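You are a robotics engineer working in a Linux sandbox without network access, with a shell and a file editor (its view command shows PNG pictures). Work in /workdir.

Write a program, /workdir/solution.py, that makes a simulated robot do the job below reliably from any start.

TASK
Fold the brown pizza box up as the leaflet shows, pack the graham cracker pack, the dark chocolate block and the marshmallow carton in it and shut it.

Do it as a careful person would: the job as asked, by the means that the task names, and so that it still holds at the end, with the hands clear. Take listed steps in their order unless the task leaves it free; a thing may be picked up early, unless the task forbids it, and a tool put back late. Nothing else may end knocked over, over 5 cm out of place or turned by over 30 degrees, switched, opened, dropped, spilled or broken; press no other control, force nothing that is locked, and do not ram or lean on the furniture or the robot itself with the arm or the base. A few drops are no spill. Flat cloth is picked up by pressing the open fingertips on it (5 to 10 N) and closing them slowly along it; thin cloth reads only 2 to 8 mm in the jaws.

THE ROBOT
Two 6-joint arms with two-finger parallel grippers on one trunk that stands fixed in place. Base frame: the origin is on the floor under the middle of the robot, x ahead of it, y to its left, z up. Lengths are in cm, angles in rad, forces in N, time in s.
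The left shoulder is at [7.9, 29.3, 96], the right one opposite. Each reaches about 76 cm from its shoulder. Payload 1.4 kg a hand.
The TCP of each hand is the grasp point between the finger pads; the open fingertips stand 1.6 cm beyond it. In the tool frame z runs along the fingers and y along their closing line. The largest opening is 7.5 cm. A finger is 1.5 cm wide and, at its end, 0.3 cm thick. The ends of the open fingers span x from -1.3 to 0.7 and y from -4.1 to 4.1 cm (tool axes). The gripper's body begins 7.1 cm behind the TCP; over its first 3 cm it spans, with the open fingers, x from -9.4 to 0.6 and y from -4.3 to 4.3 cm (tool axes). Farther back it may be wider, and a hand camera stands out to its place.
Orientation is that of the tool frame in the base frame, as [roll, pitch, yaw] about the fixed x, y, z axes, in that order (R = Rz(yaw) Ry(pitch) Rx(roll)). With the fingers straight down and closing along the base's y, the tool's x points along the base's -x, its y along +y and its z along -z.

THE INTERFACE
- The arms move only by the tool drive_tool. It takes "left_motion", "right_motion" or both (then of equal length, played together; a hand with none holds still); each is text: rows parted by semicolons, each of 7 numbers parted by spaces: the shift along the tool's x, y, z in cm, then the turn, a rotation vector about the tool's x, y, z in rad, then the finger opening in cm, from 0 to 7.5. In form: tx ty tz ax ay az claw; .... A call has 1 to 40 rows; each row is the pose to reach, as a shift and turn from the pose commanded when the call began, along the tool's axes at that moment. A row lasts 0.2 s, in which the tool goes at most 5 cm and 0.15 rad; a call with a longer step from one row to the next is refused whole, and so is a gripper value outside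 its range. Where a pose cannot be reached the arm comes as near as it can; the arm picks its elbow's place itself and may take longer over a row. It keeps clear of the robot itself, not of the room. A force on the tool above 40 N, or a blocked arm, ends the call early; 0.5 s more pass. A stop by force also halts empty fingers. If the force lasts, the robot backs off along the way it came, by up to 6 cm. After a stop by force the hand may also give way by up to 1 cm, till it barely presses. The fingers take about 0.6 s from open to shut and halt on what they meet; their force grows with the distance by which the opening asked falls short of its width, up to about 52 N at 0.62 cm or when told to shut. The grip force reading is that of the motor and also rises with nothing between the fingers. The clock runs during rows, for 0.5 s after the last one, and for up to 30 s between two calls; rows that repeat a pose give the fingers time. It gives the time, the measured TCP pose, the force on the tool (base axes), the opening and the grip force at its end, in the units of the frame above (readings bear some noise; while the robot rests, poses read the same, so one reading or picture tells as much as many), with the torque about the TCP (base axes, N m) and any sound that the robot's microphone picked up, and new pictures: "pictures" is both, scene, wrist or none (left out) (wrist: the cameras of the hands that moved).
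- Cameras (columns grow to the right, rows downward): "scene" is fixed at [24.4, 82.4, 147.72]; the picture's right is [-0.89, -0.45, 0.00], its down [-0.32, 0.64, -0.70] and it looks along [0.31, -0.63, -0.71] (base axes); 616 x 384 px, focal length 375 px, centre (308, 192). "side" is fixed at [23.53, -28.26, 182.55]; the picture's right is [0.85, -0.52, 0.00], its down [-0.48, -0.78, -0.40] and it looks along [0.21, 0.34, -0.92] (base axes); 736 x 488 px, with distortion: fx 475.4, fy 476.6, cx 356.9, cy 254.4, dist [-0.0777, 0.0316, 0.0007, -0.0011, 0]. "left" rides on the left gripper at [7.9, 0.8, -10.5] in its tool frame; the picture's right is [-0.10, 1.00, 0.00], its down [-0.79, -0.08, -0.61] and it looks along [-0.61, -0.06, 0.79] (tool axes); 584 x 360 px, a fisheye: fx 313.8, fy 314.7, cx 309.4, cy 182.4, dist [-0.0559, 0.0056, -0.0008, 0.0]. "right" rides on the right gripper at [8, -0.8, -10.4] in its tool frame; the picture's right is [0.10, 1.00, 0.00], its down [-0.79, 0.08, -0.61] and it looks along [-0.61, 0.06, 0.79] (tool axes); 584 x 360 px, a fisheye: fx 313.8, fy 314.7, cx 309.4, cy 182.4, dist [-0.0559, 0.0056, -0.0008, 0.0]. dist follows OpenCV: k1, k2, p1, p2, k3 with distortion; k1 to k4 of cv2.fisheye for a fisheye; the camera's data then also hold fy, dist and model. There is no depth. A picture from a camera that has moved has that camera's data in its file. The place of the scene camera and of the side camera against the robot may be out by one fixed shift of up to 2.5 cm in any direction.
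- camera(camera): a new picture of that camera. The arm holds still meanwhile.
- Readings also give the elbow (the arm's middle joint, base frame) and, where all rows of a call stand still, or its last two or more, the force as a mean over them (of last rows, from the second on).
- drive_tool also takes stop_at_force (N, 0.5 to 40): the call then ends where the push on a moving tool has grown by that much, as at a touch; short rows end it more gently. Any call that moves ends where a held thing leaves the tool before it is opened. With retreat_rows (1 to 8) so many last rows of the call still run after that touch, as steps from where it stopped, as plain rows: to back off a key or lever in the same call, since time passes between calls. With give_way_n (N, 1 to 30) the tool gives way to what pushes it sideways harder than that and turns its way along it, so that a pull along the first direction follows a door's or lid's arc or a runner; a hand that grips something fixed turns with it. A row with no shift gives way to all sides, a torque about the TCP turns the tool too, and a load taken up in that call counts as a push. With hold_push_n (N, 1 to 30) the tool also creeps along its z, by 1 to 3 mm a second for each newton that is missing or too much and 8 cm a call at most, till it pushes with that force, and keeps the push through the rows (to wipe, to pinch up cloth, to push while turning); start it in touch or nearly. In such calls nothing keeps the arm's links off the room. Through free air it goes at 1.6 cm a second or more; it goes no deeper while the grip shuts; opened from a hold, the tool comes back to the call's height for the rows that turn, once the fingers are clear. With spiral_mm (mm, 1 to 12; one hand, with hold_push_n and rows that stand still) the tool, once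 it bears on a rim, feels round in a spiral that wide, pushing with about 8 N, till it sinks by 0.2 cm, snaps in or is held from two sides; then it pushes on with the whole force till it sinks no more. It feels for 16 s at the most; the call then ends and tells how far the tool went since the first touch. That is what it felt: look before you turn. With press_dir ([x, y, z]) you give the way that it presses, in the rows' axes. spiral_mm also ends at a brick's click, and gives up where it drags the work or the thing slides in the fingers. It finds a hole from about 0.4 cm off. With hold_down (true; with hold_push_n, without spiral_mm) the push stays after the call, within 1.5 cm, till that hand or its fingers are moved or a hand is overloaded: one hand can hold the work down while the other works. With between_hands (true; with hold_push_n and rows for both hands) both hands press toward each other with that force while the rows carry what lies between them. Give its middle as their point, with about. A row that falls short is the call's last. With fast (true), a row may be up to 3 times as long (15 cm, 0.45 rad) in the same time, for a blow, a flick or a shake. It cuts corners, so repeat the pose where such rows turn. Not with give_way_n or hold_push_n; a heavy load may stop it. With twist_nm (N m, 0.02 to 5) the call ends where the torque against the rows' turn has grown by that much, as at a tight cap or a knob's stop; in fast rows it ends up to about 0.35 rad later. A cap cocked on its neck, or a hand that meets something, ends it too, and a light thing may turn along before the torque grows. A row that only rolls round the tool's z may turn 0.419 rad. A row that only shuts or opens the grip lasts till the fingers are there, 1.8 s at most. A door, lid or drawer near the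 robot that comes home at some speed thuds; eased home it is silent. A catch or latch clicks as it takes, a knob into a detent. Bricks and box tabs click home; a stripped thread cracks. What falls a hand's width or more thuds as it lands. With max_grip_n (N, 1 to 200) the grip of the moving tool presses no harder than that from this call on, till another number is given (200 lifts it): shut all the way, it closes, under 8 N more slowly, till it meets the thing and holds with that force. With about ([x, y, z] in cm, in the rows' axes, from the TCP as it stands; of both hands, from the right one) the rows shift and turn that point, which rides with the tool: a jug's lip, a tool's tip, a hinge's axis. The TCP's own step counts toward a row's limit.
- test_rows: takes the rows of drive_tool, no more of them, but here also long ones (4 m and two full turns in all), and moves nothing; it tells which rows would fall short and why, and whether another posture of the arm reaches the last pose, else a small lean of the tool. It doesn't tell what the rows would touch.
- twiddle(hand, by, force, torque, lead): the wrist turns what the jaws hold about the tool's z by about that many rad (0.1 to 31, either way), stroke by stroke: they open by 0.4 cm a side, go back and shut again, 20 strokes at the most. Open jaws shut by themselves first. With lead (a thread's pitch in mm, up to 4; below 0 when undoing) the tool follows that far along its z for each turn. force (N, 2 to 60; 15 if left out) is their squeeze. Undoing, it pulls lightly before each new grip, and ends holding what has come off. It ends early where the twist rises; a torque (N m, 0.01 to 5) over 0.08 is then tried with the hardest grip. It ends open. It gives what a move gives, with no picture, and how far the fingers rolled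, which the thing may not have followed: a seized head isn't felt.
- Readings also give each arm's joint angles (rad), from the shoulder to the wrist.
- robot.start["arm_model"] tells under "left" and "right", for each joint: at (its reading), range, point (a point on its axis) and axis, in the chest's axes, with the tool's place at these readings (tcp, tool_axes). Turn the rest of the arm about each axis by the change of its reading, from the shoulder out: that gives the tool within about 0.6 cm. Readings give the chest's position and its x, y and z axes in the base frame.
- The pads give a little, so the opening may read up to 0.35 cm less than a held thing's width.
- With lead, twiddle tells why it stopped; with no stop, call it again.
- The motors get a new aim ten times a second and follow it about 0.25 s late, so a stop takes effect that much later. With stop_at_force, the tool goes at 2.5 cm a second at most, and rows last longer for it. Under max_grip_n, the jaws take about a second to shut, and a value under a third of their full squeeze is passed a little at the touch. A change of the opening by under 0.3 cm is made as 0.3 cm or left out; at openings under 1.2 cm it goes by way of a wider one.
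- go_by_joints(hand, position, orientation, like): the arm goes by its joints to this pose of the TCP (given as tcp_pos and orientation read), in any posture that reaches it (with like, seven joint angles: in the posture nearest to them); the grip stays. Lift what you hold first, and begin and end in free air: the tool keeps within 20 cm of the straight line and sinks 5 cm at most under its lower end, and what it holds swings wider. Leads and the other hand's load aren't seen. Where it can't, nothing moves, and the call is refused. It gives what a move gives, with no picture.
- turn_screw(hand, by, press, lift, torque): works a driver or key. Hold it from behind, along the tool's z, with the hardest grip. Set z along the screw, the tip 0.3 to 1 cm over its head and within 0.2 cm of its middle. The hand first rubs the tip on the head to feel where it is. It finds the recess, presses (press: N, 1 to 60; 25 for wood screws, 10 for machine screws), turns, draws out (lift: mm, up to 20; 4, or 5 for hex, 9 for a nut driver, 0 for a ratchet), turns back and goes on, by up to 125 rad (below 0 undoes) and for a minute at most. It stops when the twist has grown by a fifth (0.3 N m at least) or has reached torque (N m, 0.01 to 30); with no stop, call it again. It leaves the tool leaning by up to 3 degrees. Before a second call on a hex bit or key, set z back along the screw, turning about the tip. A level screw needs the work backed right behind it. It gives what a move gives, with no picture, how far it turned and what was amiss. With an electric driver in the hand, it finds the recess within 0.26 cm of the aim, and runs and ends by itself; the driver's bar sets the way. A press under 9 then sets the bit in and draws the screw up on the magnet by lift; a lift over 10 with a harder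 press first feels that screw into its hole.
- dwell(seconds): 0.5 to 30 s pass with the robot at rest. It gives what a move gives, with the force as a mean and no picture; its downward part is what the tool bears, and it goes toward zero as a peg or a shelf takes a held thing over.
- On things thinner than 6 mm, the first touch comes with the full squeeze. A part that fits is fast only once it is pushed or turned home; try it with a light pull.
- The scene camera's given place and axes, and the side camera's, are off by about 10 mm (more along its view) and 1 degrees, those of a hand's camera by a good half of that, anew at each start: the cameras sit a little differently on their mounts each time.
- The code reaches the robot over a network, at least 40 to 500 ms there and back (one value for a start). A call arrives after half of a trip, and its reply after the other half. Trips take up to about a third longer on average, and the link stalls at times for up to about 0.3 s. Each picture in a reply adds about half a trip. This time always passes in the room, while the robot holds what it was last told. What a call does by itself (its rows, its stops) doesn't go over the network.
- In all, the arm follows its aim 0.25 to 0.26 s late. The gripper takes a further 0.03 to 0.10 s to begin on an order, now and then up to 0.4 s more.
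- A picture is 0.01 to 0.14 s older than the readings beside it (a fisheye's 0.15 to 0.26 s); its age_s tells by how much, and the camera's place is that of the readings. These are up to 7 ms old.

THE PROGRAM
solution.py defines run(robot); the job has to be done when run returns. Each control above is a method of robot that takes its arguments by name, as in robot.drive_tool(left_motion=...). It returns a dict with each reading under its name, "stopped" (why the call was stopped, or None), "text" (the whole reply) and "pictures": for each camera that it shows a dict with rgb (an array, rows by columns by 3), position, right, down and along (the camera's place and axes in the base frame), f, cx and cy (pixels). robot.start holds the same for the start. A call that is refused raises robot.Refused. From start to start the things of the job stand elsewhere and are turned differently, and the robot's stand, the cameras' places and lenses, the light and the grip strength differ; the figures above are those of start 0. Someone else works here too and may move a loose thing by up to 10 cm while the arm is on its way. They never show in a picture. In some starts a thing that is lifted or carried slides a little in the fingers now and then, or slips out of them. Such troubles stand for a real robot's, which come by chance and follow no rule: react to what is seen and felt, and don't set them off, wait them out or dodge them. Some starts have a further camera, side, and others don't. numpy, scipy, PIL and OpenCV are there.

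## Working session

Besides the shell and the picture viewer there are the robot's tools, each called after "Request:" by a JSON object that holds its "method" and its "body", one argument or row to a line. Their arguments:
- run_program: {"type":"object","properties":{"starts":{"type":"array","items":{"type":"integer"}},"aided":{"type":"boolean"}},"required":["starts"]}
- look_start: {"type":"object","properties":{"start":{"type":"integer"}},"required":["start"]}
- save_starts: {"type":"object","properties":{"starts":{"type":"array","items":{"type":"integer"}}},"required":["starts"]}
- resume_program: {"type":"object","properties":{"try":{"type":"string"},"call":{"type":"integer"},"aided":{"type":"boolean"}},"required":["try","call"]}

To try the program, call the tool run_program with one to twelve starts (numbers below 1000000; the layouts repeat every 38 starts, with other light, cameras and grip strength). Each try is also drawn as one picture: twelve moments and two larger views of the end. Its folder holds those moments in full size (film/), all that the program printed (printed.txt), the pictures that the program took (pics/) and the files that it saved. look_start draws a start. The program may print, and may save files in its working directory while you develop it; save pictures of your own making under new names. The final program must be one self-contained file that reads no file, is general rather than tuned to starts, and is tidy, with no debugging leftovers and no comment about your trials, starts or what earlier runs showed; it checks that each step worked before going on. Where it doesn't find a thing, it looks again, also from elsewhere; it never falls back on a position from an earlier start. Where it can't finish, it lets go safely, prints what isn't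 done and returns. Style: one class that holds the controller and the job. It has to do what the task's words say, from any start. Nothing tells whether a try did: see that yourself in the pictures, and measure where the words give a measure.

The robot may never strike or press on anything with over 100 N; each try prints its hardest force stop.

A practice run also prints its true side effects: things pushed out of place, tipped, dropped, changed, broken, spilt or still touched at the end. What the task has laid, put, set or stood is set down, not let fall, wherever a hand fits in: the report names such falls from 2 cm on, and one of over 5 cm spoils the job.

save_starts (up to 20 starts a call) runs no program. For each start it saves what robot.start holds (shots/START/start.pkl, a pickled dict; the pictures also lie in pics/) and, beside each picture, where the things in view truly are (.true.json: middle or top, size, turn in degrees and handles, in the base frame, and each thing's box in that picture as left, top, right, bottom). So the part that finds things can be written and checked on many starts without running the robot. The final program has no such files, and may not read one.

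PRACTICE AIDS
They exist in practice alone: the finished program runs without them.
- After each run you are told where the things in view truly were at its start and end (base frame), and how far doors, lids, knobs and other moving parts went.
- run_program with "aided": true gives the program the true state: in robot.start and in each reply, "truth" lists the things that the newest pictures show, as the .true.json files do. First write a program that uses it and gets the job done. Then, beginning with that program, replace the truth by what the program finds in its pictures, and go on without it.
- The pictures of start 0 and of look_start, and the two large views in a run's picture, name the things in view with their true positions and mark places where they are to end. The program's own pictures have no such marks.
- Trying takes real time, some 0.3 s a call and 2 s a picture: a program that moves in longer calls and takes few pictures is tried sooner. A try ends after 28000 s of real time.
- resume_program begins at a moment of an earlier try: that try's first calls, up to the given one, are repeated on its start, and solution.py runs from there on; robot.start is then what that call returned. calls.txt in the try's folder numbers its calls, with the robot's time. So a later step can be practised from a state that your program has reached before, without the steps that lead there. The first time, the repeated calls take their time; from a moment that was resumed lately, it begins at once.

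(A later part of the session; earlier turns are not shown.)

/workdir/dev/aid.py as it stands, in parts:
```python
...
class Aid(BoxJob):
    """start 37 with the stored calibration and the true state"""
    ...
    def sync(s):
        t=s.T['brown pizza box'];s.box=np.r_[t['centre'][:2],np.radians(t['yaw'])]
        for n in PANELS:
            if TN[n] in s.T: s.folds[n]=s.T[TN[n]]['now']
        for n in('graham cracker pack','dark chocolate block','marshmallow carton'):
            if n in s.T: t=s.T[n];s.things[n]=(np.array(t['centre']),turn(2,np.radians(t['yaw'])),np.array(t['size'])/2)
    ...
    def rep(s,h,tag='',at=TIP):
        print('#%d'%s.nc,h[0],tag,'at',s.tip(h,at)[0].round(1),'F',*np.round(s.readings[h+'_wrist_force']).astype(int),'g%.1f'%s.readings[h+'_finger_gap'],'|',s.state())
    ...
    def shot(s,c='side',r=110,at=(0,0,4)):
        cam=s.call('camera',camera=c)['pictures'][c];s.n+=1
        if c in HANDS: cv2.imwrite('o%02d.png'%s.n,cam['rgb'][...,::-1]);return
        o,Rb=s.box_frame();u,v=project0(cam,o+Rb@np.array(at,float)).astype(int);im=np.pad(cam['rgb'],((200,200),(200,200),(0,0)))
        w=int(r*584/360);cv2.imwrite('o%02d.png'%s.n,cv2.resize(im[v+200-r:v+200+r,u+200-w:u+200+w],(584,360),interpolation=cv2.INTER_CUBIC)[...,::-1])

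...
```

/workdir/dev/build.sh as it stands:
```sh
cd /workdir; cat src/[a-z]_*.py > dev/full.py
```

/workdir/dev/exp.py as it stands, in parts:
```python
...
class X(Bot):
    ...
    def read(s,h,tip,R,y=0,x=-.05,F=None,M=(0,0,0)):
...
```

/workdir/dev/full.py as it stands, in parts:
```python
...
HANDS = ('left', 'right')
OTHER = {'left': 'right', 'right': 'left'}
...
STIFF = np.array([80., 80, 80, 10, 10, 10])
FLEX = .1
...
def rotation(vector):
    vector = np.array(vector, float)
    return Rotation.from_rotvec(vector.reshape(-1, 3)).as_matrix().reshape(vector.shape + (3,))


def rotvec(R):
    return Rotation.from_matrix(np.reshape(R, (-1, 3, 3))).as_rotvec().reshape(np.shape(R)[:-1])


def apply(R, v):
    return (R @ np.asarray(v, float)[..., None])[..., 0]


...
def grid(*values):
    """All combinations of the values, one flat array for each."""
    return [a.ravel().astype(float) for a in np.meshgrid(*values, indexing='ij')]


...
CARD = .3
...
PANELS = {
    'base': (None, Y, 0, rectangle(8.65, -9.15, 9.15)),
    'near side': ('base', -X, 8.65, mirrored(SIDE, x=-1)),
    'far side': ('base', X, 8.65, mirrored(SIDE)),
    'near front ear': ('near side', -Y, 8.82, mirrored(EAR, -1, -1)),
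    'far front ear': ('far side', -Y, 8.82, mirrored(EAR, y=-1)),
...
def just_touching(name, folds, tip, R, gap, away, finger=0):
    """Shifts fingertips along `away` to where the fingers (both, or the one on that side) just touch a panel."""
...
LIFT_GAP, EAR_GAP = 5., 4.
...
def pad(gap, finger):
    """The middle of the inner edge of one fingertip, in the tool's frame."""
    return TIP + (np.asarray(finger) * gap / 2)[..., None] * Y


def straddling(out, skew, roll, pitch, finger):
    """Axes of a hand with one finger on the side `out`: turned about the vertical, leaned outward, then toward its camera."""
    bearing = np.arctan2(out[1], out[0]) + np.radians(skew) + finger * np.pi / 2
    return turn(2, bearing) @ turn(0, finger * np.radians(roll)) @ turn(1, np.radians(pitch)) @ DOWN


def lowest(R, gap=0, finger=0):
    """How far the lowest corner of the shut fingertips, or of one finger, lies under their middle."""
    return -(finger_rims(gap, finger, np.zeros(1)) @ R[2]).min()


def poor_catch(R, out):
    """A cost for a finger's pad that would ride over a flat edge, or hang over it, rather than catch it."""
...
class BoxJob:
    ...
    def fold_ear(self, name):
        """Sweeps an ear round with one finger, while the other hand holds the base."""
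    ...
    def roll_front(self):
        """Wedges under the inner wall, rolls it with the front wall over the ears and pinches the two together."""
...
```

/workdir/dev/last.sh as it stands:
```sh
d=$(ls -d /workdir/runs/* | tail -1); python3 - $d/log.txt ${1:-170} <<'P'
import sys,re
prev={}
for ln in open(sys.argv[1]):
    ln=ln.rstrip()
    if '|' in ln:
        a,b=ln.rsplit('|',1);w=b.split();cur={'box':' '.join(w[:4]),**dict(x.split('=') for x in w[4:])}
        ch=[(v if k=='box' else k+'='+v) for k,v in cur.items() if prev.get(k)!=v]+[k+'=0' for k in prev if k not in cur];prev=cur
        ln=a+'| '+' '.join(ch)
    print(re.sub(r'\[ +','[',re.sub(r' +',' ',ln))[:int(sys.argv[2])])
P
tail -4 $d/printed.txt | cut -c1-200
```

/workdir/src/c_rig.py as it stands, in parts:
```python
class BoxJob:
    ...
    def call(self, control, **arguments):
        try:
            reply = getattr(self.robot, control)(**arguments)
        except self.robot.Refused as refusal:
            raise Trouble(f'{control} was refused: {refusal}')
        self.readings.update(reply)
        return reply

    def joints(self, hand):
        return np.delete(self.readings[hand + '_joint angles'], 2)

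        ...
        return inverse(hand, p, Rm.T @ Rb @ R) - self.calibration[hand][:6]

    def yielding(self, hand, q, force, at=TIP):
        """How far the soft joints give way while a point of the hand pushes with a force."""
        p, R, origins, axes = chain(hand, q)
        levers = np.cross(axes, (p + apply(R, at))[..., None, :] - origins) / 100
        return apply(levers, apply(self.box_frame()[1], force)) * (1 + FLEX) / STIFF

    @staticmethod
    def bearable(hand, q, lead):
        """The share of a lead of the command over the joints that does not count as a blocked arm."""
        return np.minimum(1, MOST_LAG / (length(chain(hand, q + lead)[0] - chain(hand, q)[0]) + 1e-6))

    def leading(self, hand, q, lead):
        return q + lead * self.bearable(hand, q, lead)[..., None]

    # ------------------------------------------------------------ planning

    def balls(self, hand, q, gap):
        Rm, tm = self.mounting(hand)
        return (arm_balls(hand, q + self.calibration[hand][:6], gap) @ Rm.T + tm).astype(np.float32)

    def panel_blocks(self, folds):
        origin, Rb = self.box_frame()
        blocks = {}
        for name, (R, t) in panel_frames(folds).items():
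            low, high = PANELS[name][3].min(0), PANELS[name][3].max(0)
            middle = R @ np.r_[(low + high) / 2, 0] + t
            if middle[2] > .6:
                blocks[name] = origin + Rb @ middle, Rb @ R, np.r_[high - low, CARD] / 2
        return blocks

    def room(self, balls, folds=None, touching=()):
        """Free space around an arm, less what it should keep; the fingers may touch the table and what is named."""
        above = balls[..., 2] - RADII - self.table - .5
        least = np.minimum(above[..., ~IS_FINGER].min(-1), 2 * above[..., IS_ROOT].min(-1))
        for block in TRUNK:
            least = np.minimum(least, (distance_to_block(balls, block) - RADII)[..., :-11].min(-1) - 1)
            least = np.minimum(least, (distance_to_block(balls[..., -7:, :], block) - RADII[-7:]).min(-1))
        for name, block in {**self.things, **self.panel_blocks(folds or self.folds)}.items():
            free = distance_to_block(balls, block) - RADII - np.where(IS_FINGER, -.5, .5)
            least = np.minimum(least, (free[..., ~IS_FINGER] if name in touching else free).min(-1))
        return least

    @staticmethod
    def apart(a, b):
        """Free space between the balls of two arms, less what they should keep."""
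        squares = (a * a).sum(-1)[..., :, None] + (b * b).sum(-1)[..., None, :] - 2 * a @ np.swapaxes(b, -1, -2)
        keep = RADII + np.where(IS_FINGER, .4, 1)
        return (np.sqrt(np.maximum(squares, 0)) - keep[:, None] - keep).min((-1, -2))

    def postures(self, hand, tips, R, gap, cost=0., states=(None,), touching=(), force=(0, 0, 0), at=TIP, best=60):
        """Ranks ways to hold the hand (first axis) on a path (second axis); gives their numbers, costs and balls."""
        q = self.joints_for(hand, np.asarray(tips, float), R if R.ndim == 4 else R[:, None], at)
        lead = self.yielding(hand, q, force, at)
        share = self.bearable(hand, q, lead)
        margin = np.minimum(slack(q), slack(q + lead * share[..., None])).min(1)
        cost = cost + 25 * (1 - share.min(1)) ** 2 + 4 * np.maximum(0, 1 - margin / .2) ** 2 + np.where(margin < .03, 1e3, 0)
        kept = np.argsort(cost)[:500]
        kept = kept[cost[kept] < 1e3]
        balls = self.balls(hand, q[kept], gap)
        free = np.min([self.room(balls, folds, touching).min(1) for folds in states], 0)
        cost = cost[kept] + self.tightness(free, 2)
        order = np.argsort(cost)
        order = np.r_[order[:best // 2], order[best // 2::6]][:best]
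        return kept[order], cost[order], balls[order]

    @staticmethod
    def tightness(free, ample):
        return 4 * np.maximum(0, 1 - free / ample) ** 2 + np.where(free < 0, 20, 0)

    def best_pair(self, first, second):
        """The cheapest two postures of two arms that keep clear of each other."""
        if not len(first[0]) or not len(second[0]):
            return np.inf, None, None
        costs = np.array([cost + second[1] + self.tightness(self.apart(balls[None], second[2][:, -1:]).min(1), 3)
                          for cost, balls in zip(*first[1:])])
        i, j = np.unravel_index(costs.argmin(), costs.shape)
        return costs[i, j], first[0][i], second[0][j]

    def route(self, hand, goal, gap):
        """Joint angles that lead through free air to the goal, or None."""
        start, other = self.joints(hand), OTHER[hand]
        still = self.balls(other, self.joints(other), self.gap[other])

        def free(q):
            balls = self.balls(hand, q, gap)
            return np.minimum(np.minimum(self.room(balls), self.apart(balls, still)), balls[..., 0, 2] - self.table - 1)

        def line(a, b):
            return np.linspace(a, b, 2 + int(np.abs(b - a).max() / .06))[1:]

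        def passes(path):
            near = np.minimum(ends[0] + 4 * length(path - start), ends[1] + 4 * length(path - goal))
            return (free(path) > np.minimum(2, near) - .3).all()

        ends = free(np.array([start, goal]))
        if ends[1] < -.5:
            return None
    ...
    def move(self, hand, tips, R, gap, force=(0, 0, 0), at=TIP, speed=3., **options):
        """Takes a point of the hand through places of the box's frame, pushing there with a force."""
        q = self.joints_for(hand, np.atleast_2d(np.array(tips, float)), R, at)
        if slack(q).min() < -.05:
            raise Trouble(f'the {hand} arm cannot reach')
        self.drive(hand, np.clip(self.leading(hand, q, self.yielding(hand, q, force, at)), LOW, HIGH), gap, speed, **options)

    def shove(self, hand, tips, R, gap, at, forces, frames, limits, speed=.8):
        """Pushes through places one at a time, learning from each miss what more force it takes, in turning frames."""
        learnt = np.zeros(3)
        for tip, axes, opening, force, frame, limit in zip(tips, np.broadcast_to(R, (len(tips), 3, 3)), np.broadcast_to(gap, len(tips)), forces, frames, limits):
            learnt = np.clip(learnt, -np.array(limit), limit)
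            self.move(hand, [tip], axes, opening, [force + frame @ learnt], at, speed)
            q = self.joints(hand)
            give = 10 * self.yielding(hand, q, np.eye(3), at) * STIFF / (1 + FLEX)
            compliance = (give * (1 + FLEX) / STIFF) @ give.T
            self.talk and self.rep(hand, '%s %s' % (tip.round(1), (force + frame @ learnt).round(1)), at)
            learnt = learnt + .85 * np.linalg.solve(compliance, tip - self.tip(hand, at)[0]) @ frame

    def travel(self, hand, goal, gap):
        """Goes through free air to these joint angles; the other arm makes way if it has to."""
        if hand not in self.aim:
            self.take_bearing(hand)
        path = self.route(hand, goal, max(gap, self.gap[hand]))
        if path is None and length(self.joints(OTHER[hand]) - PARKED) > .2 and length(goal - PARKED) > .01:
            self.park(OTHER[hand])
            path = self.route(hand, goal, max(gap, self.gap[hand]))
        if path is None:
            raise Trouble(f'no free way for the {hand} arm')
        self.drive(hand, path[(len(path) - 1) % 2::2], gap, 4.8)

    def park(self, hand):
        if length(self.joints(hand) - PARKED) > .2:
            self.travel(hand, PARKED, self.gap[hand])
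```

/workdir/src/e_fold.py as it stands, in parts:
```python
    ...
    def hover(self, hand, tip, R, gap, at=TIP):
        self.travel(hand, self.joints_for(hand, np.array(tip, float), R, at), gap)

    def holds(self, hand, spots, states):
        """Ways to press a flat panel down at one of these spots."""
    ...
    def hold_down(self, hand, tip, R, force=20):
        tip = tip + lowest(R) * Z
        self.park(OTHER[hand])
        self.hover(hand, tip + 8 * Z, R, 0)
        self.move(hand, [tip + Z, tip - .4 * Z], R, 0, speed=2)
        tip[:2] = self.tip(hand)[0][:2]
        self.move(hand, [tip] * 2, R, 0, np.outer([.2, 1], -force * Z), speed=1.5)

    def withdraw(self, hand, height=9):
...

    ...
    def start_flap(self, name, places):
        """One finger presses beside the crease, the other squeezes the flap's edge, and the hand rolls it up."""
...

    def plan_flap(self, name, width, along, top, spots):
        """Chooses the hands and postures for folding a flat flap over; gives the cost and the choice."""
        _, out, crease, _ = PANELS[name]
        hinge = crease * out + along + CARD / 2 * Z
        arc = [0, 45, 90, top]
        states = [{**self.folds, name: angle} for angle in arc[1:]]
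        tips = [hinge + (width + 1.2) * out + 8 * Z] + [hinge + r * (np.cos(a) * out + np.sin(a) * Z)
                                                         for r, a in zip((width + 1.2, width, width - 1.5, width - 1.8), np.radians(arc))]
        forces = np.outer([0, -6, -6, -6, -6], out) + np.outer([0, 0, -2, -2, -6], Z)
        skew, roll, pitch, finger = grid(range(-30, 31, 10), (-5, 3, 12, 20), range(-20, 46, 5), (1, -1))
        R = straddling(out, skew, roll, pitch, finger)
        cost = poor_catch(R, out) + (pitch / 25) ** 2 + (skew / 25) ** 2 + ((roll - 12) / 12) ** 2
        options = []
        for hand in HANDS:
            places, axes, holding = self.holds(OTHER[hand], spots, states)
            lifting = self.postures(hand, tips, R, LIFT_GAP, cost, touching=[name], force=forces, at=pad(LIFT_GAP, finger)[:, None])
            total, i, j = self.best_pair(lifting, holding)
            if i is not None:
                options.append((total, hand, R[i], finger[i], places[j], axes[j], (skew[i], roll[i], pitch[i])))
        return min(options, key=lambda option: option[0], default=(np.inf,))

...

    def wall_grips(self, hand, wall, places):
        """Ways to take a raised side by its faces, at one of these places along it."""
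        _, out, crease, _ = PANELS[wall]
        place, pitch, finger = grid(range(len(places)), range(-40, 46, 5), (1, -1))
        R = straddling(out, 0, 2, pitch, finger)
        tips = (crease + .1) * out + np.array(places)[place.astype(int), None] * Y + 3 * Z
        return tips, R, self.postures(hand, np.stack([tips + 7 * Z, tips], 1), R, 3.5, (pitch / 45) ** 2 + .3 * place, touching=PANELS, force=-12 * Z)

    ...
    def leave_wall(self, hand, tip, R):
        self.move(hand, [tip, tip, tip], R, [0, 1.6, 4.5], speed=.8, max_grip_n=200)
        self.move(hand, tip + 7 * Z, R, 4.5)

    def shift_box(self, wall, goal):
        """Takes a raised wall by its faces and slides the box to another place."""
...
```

```bash
cd /workdir; python3 - <<'E'
s=open('src/c_rig.py').read()
old=s[s.index("    def shove("):s.index("    def travel(self")]
new='''    def shove(self, hand, tips, R, gap, at, forces, frames, limits, speed=.8):
        """Pushes through places one at a time, learning from each miss what more force it takes, in turning frames."""
        learnt = np.zeros(3)
        for tip, axes, force, frame, limit in zip(tips, np.broadcast_to(R, (len(tips), 3, 3)), forces, frames, np.array(limits)):
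            for _ in range(3):
                learnt = np.clip(learnt, -limit, limit)
                self.move(hand, tip, axes, gap, force + frame @ learnt, at, speed)
                self.talk and self.rep(hand, '%s %s' % (tip.round(1), (force + frame @ learnt).round(1)), at)
                give = self.yielding(hand, self.joints(hand), np.eye(3), at)
                miss = tip - self.tip(hand, at)[0]
                learnt = learnt + .8 * np.linalg.solve(100 / (1 + FLEX) * (give * STIFF) @ give.T, miss) @ frame
                if miss @ frame[:, 2] < 1.2:
                    break
        return force + frame @ np.clip(learnt, -limit, limit)

'''
s=s.replace(old,new)
open('src/c_rig.py','w').write(s)
s=open('src/e_fold.py').read()
old=s[s.index("    def plan_flap("):s.index("    def wall_grips(")]
new='''    @staticmethod
    def gripping(name, angles, place, pitch, finger):
        """Fingertip places and axes (second axis) of hands (first axis) that pinch a flap of the flat blank at these angles."""
        _, out, crease, outline = PANELS[name]
        radius = (outline @ out[:2]).max() - crease - 2.2
        swings = rotation(np.outer(np.radians(angles) - np.pi / 2, np.cross(out, Z)))
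        hinge = crease * out + np.multiply.outer(place, np.cross(Z, out)) + CARD / 2 * Z
        return hinge[..., None, :] + radius * swings[..., 2], swings @ straddling(out, 0, 0, pitch, finger)[..., None, :, :]

    def bendings(self, hand, name, places, fingers=(1, -1)):
        """Ways to bend a flap over in the fingers: costs, and place, pitch, finger and the angle reached."""
        place, pitch, finger = grid(places, range(-45, 46, 5), fingers)
        ways = []
        for top, penalty in ((141, 0), (130, 2.5), (115, 5)):
            tips, R = self.gripping(name, [80, 105, top], place, pitch, finger)
            numbers, costs, _ = self.postures(hand, tips, R, CARD, (pitch / 45) ** 2 + ((place - places[0]) / 8) ** 2, touching=PANELS, best=2)
            ways += [(cost + penalty, place[i], pitch[i], finger[i], top) for i, cost in zip(numbers[:1], costs)]
        return min(ways, default=(np.inf,))

    def plan_flap(self, name, place, spots):
        """Chooses the hands and postures for raising a flap that has been started; gives the cost and the choice."""
        _, out, crease, outline = PANELS[name]
        width = (outline @ out[:2]).max() - crease
        hinge = crease * out + place * np.cross(Z, out) + CARD / 2 * Z
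        tips = hinge + np.array([(width + 1.2, 8), (width + 1.2, 0), (.8 * width, 2.3), (.6, width - 2.2)]) @ [out, Z]
        forces = np.outer([0, -5, -6, -6], out)
        skew, roll, pitch = grid(range(-20, 21, 10), (-5, 3, 12, 20), range(-20, 46, 5))
        options = []
        for hand in HANDS:
            places, axes, holding = self.holds(OTHER[hand], spots, [{**self.folds, name: 80}])
            for finger in (1, -1):
                bend = self.bendings(hand, name, [place], [finger])
                if bend[0] > 30:
                    continue
                R = straddling(out, skew, roll, pitch, finger)
                cost = bend[0] + poor_catch(R, out) + (pitch / 30) ** 2 + (skew / 20) ** 2 + ((roll - 14) / 12) ** 2
                path = np.stack([R, R, R, np.broadcast_to(straddling(out, 0, 10, bend[2], finger), R.shape)], 1)
                total, i, j = self.best_pair(self.postures(hand, tips, path, LIFT_GAP, cost, touching=[name], force=forces, at=pad(LIFT_GAP, finger)), holding)
                if i is not None:
                    options.append((total, hand, R[i], bend[1:], places[j], axes[j], (skew[i], roll[i], pitch[i])))
        return min(options, key=lambda option: option[0], default=(np.inf,))

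    def raise_flap(self, name, place, spots):
        """Lifts a started flap by its edge while the other hand holds its parent down, pinches it and bends it over."""
        cost, hand, R, bend, spot, axes, info = self.plan_flap(name, place, spots)
        print(name, 'cost %.1f' % cost, hand, np.array(bend), np.array(info), spot, -axes[:, 2], axes[:, 0])
        _, out, crease, outline = PANELS[name]
        width, finger, first = (outline @ out[:2]).max() - crease, bend[2], self.folds[name]
        hinge = crease * out + place * np.cross(Z, out) + CARD / 2 * Z
        (grip,), (gripping,) = self.gripping(name, [80], *bend[:3])
        at = pad(LIFT_GAP, finger)
        angles = np.r_[first, np.arange(first + 9, 66, 12), 74]
        frames = rotation(np.outer(np.radians(angles), np.cross(out, Z))) @ np.array([out, np.cross(Z, out), Z]).T
        turned = R @ rotation(np.outer(np.interp(angles, [30, 74], [0, 1]), rotvec(R.T @ gripping)))
        bites = np.interp(angles, [first, first + 55], [min(1.7, width * np.sin(np.radians(first)) + .2), 1.7])
        tips = [just_touching(name, {**self.folds, name: angle}, hinge + width * frame[:, 0] + (lowest(A, LIFT_GAP, finger) * (1 - angle / 90) - bite) * Z,
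                              A, LIFT_GAP, out, finger) for angle, frame, A, bite in zip(angles, frames, turned, bites)]
        self.hold_down(OTHER[hand], spot, axes, 27)
        self.hover(hand, tips[0] + 1.2 * out + 8 * Z, R, LIFT_GAP, at)
        self.move(hand, tips[0] + 1.2 * out + Z, R, LIFT_GAP, at=at)
        self.move(hand, [tips[0] + 1.2 * out, tips[0], tips[0]], R, LIFT_GAP, [0 * Z, -1 * out, Z - 4 * out], at, .8)
        self.rep(hand, 'edge', at)
        forces = apply(frames, np.c_[np.interp(angles, [25, 80], [-4.5, -1]), 0 * angles, np.interp(angles, [10, 50], [3, 4.5])])
        force = self.shove(hand, tips[1:], turned[1:], LIFT_GAP, at, forces[1:], frames[1:], [(3 * (angle > 40), 2, 3.5) for angle in angles[1:]])
        gaps = np.array([3.4, 1.8, .4, .4])
        self.move(hand, [tips[-1], grip, grip, grip], gripping, gaps * (gaps > 1), np.outer([1, .8, .4, 0], force), pad(gaps, finger), 1, max_grip_n=45)
        self.rep(hand, 'pinched')
        self.withdraw(OTHER[hand])
        self.park(OTHER[hand])
        self.bend(hand, name, *bend)

    def bend(self, hand, name, place, pitch, finger, top):
        """Bends a pinched flap far over, holds it there for the crease to set, and eases it back."""
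        angles = np.r_[np.linspace(88, top, 6), np.linspace(top, 86, 6)[1:]]
        tips, R = self.gripping(name, angles, place, pitch, finger)
        self.move(hand, tips[:6], R[:6], 0, speed=1.2)
        self.call('dwell', seconds=28)
        self.rep(hand, 'held')
        self.move(hand, tips[6:], R[6:], 0, speed=.8)
        self.leave_wall(hand, tips[-1], R[-1])
        self.rep(hand, 'done')

'''
s=s.replace(old,new)
s=s.replace("self.move(hand, [tip, tip, tip], R, [0, 1.6, 4.5], speed=.8, max_grip_n=200)","self.move(hand, [tip, tip, tip], R, [.8, 2, 4.5], speed=.4, max_grip_n=200)")
open('src/e_fold.py','w').write(s)
E
bash dev/build.sh
cat > solution.py <<'E'
import sys
sys.path.insert(0,'/workdir/dev')
from aid import *
def run(robot):
    b=Aid(robot,14);b.talk=1
    b.raise_flap('near side',0,[(3,0,0),(6,0,.3),(4,3,.5),(4,-3,.5)]);b.sync()
    b.shift_box('near side',[38,10,0]);b.sync()
    b.start_flap('far side',(0,-4,4));b.sync()
    b.raise_flap('far side',0,[(-1,0,0),(-3,0,.2),(-2,-4,.5),(-2,4,.5)]);b.sync()
    b.start_flap('inner wall',(-2,));b.sync()
    b.fold_ear('near front ear');b.sync()
    b.fold_ear('far front ear');b.sync()
    b.talk=1;b.roll_front()
    b.park('left');b.park('right');b.shot();b.shot('scene',70)
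E
```

```text
(no output)
```

Request:
{"method": "resume_program", "body": {
  "try": "runs/033_start37",
  "call": 14,
  "aided": true
}}

```text
start 37: the program crashed; ended at 191 s after 52 calls; force stops 0; side effects: snack box right side is still touched; picture: runs/043_start37/film.png
truly, at the start (base frame, cm): brown pizza box middle [46.6, 2.2, 74.1], turned 2.0 degrees; graham cracker pack middle [22.1, -27.0, 75.1], turned -92.0 degrees; brown pizza box inside top [46.6, 2.4, 74.3], turned 2.0 degrees; dark chocolate block middle [40.6, -22.0, 74.8], turned -162.0 degrees; marshmallow carton middle [40.9, -37.2, 75.3], turned -142.0 degrees; brown pizza box left side middle [35.2, 1.8, 74.1], turned to -0.0 degrees (shut 90.0, open 0.0); brown pizza box left front ear middle [35.6, -9.9, 74.1], turned to -0.0 degrees (shut 90.0, open 0.0); brown pizza box left back ear middle [34.9, 13.6, 74.1], turned to 0.0 degrees (shut 90.0, open 0.0); brown pizza box front wall middle [47.0, -9.7, 74.1], turned to -0.0 degrees (shut 90.0, open 0.0); brown pizza box wall top middle [47.1, -12.8, 74.1], turned to -0.0 degrees (shut 90.0, open 0.0); brown pizza box inner wall middle [47.2, -15.9, 74.1], turned to -0.0 degrees (shut 90.0, open 0.0); brown pizza box back wall middle [46.3, 14.1, 74.1], turned to -0.0 degrees (shut 90.0, open 0.0); brown pizza box left lid wing middle [35.6, 25.5, 74.1], turned to 0.0 degrees (shut 90.0, open 0.0); brown pizza box right side middle [58.1, 2.5, 74.1], turned to -0.0 degrees (shut 90.0, open 0.0); brown pizza box right front ear middle [58.4, -9.2, 74.1], turned to -0.0 degrees (shut 90.0, open 0.0); brown pizza box lid middle [46.0, 25.5, 74.1], turned to 0.0 degrees (shut 90.0, open 0.0)
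truly, at the end (base frame, cm): brown pizza box middle [38.8, 10.1, 74.1], turned -1.0 degrees; graham cracker pack middle [22.1, -27.0, 75.1], turned -92.0 degrees; brown pizza box inside top [38.8, 10.3, 74.3], turned -1.0 degrees; dark chocolate block middle [40.6, -22.1, 74.8], turned -164.0 degrees; marshmallow carton middle [40.9, -37.2, 75.3], turned -142.0 degrees; brown pizza box right side middle [47.9, 9.9, 76.9], turned to 80.6 degrees (shut 90.0, open 0.0); brown pizza box left side middle [29.5, 10.3, 76.8], turned to 75.6 degrees (shut 90.0, open 0.0); brown pizza box right back ear middle [48.1, 21.7, 76.9], turned to 0.2 degrees (shut 90.0, open 0.0); brown pizza box right front ear middle [47.7, -1.8, 76.9], turned to 0.0 degrees (shut 90.0, open 0.0); brown pizza box left front ear middle [29.3, -1.5, 76.8], turned to 0.0 degrees (shut 90.0, open 0.0); brown pizza box front wall middle [38.6, -1.8, 74.2], turned to 0.0 degrees (shut 90.0, open 0.0); brown pizza box wall top middle [38.5, -4.9, 74.2], turned to 0.0 degrees (shut 90.0, open 0.0); brown pizza box back wall middle [39.0, 22.0, 74.1], turned to 0.0 degrees (shut 90.0, open 0.0); brown pizza box inner wall middle [38.5, -7.9, 74.2], turned to 0.0 degrees (shut 90.0, open 0.0); brown pizza box left back ear middle [29.7, 22.0, 76.8], turned to 0.0 degrees (shut 90.0, open 0.0); leaflet middle [72.5, 8.0, 87.3], turned -83.0 degrees
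truly, parts that move: brown pizza box left side turns from 90 (shut) to 0 (open) degrees: -0 at the start, -0 to 128.1 on the way, 75.6 at the end; brown pizza box left front ear turns from 90 (shut) to 0 (open) degrees: -0 at the start, -0 to -0 on the way, 0 at the end; brown pizza box left back ear turns from 90 (shut) to 0 (open) degrees: 0 at the start, 0 to 0 on the way, 0 at the end; brown pizza box front wall turns from 90 (shut) to 0 (open) degrees: -0 at the start, -0 to 0.1 on the way, 0 at the end; brown pizza box wall top turns from 90 (shut) to 0 (open) degrees: -0 at the start, -0 to -0 on the way, 0 at the end; brown pizza box inner wall turns from 90 (shut) to 0 (open) degrees: -0 at the start, -0 to -0 on the way, 0 at the end; brown pizza box back wall turns from 90 (shut) to 0 (open) degrees: -0 at the start, -0 to -0 on the way, 0 at the end; brown pizza box left lid wing turns from 90 (shut) to 0 (open) degrees: 0 at the start, 0 to 0 on the way, 0 at the end
Traceback (most recent call last):
  File "solution.py", line 9, in run
    b.raise_flap('far side',0,[(-1,0,0),(-3,0,.2),(-2,-4,.5),(-2,4,.5)]);b.sync()
    ~~~~~~~~~~~~^^^^^^^^^^^^^^^^^^^^^^^^^^^^^^^^^^^^^^^^^^^^^^^^^^^^^^^^
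  File "/workdir/dev/full.py", line 649, in raise_flap
    self.withdraw(OTHER[hand])
    ~~~~~~~~~~~~~^^^^^^^^^^^^^
  File "/workdir/dev/full.py", line 527, in withdraw
    self.move(hand, [tip + .8 * Z, np.r_[tip[:2], max(height, tip[2] + 2)]], R, self.gap[hand])
    ~~~~~~~~~^^^^^^^^^^^^^^^^^^^^^^^^^^^^^^^^^^^^^^^^^^^^^^^^^^^^^^^^^^^^^^^^^^^^^^^^^^^^^^^^^^
  File "/workdir/dev/full.py", line 470, in move
    self.drive(hand, np.clip(self.leading(hand, q, self.yielding(hand, q, force, at)), LOW, HIGH), gap, speed, **options)
    ~~~~~~~~~~^^^^^^^^^^^^^^^^^^^^^^^^^^^^^^^^^^^^^^^^^^^^^^^^^^^^^^^^^^^^^^^^^^^^^^^^^^^^^^^^^^^^^^^^^^^^^^^^^^^^^^^^^^^
  File "/workdir/dev/aid.py", line 37, in drive
    try: BoxJob.drive(s,h,q,*a,**k)
         ~~~~~~~~~~~~^^^^^^^^^^^^^^
  File "/workdir/dev/full.py", line 461, in drive
    raise Trouble(f'the {hand} arm stopped: {reply["stopped"] or "out of reach"}')
full.Trouble: the right arm stopped: out of reach
```

```bash
cd /workdir; bash dev/last.sh
```

```text
near side cost 5.1 right [0. 40. 1. 130.] [0. 12. 20.] [4. 3. 0.3] [-0.07 0.42 0.91] [-0.48 0.78 -0.4 ]
#25 r edge at [-14.1 -0.1 0.5] F -8 -2 0 g5.1 | 46.5 2.1 y1 t0 ns=11
#26 r [-13.6 0. 0.9] [5.4 0. 1.6] at [-14. -0.1 0.9] F -7 0 -1 g5.1 | ns=15
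#27 r [-13.2 0. 1.8] [5.3 0.2 0.9] at [-13.8 -0.1 1.5] F -8 -1 -2 g5.1 | ns=23
#28 r [-12.5 0. 2.6] [5.7 -0. 1. ] at [-13.4 -0.1 2.3] F -9 0 -1 g5.1 | ns=32
#29 r [-11.6 0. 3.2] [6.4 -0.3 0.6] at [-12.7 -0. 3.2] F -6 2 1 g5.1 | 46.5 2.1 y2 t0 ns=44
#30 r [-10. 0. 3.8] [6.9 0.2 -2. ] at [-9.1 0.3 4.4] F -4 2 1 g5.1 | ns=88
#31 r pinched at [-9.5 0.4 5.1] F -1 -3 10 g0.2 | 46.6 2.1 y2 t0 ns=81
#35 r held at [-6. 0.6 4.2] F -4 -1 4 g0.2 | 46.3 2.2 y2 t0 ns=128
#38 r done at [-8.8 0. 10.2] F -1 0 -2 g4.5 | 47.1 2.1 y1 t0 ns=76
shift 0.0 left 0.0 -90.0 0.0
#42 l gripped at [-8.8 -0.1 3.2] F -6 6 0 g1.3 | 47.7 2.3 y2 t0 ns=77
#43 l moved at [-16.8 8.1 3.4] F 3 -2 1 g0.3 | 39.0 10.0 y-1 t0 ns=88
#44 l left at [-9.2 0.4 9.6] F -2 2 -1 g4.5 | ns=76
far side start 1.2 left [7.45 4. 0.3 ] 0.0 5.0 1.0
#46 l land 2.2 at [7.5 3.9 0.3] F 0 0 2 g7.5 | 
#48 l shut 3.2 at [7.1 4.2 0.4] F -2 0 34 g6.5 | 39.2 10.0 y-1 t0
#49 l top -23.5 at [5.8 4. -0.6] F -2 0 17 g0.4 | 39.1 10.0 y-1 t0 fs=10
#52 l left at [10.6 4.3 8.2] F 0 1 -3 g7.5 | 38.8 10.1 y-1 t0
far side cost 2.3 left [0. -15. -1. 141.] [0. 3. -15.] [-2. -4. 0.3] [-0.21 0. 0.98] [-0. -1. -0.]
#59 l edge at [13.9 0.2 0.3] F 1 -1 1 g5.0 | fs=11
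#60 l [13.8 0. 0.9] [-5.4 0. 1.7] at [13.6 0.2 1.1] F -4 2 2 g5.1 | fs=20
#61 l [13.3 0. 1.8] [-5.1 -0.5 0.4] at [13.7 0.2 1.5] F 14 0 -2 g5.1 | fs=24
#62 l [12.6 0. 2.5] [-5.3 -0.6 0.7] at [13.1 0.1 2.4] F 9 0 -2 g5.1 | fs=34
#63 l [11.7 0. 3.2] [-5.9 -0.6 0.8] at [12.5 0.3 3.2] F 5 1 0 g5.1 | fs=46
#64 l [10. 0. 3.8] [-6.2 -0.9 -0.2] at [9.5 0. 4.4] F 5 1 2 g5.0 | fs=80
#65 l pinched at [9.3 -0.1 4. ] F 3 -1 1 g0.2 | fs=81
 >> right hand out of reach, approached as far as the arm can: row 8 (row 8: the arm would meet the other arm; short by 0.4 cm and 0.0 rad)
#66 r STOP at [-1.9 -3.7 8.3] F -3 -4 -1 g0.0 | 
q left [0. -0.01 -0.02 0.02 -0. 0. ]
         ~~~~~~~~~~~~^^^^^^^^^^^^^^
  File "/workdir/dev/full.py", line 461, in drive
    raise Trouble(f'the {hand} arm stopped: {reply["stopped"] or "out of reach"}')
full.Trouble: the right arm stopped: out of reach
```

```bash
cd /workdir; ls; ls src dev; wc -l src/*.py dev/*.py; cat solution.py; cat dev/build.sh; cat dev/last.sh
```

```text
dev
pics
runs
shots
solution.py
src
start0
view
dev:
__pycache__
aid.py
build.sh
cal37.pkl
cam.py
exp.py
exp0.py
full.py
geom.py
kin.py
last.sh
lib.py
mont.py
rect.py
stiff.pkl
summ.py
sweep37.pkl
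t1.py
t10.py
t11.py
t12.py
t13.py
t14.py
t15.py
t2.py
t20.py
t21.py
t22.py
t3.py
t4.py
t5.py
t6.py
t7.py
t8.py
t9.py
vis.py
x37.pkl

src:
a_head.py
c_rig.py
e_fold.py
f_ears.py
g_front.py
   270 src/a_head.py
   231 src/c_rig.py
   215 src/e_fold.py
    49 src/f_ears.py
    58 src/g_front.py
    46 dev/aid.py
    26 dev/cam.py
    50 dev/exp.py
    37 dev/exp0.py
   823 dev/full.py
    19 dev/geom.py
    78 dev/kin.py
   100 dev/lib.py
    14 dev/mont.py
    28 dev/rect.py
    14 dev/summ.py
    10 dev/t1.py
    12 dev/t10.py
    42 dev/t11.py
    53 dev/t12.py
    10 dev/t13.py
    26 dev/t14.py
    22 dev/t15.py
    16 dev/t2.py
     8 dev/t20.py
    18 dev/t21.py
    16 dev/t22.py
    20 dev/t3.py
    16 dev/t4.py
    29 dev/t5.py
    18 dev/t6.py
    35 dev/t7.py
    37 dev/t8.py
    12 dev/t9.py
   116 dev/vis.py
  2574 total
import sys
sys.path.insert(0,'/workdir/dev')
from aid import *
def run(robot):
    b=Aid(robot,14);b.talk=1
    b.raise_flap('near side',0,[(3,0,0),(6,0,.3),(4,3,.5),(4,-3,.5)]);b.sync()
    b.shift_box('near side',[38,10,0]);b.sync()
    b.start_flap('far side',(0,-4,4));b.sync()
    b.raise_flap('far side',0,[(-1,0,0),(-3,0,.2),(-2,-4,.5),(-2,4,.5)]);b.sync()
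    b.start_flap('inner wall',(-2,));b.sync()
    b.fold_ear('near front ear');b.sync()
    b.fold_ear('far front ear');b.sync()
    b.talk=1;b.roll_front()
    b.park('left');b.park('right');b.shot();b.shot('scene',70)
cd /workdir; cat src/[a-z]_*.py > dev/full.py
d=$(ls -d /workdir/runs/* | tail -1); python3 - $d/log.txt ${1:-170} <<'P'
import sys,re
prev={}
for ln in open(sys.argv[1]):
    ln=ln.rstrip()
    if '|' in ln:
        a,b=ln.rsplit('|',1);w=b.split();cur={'box':' '.join(w[:4]),**dict(x.split('=') for x in w[4:])}
        ch=[(v if k=='box' else k+'='+v) for k,v in cur.items() if prev.get(k)!=v]+[k+'=0' for k in prev if k not in cur];prev=cur
        ln=a+'| '+' '.join(ch)
    print(re.sub(r'\[ +','[',re.sub(r' +',' ',ln))[:int(sys.argv[2])])
P
tail -4 $d/printed.txt | cut -c1-200
```

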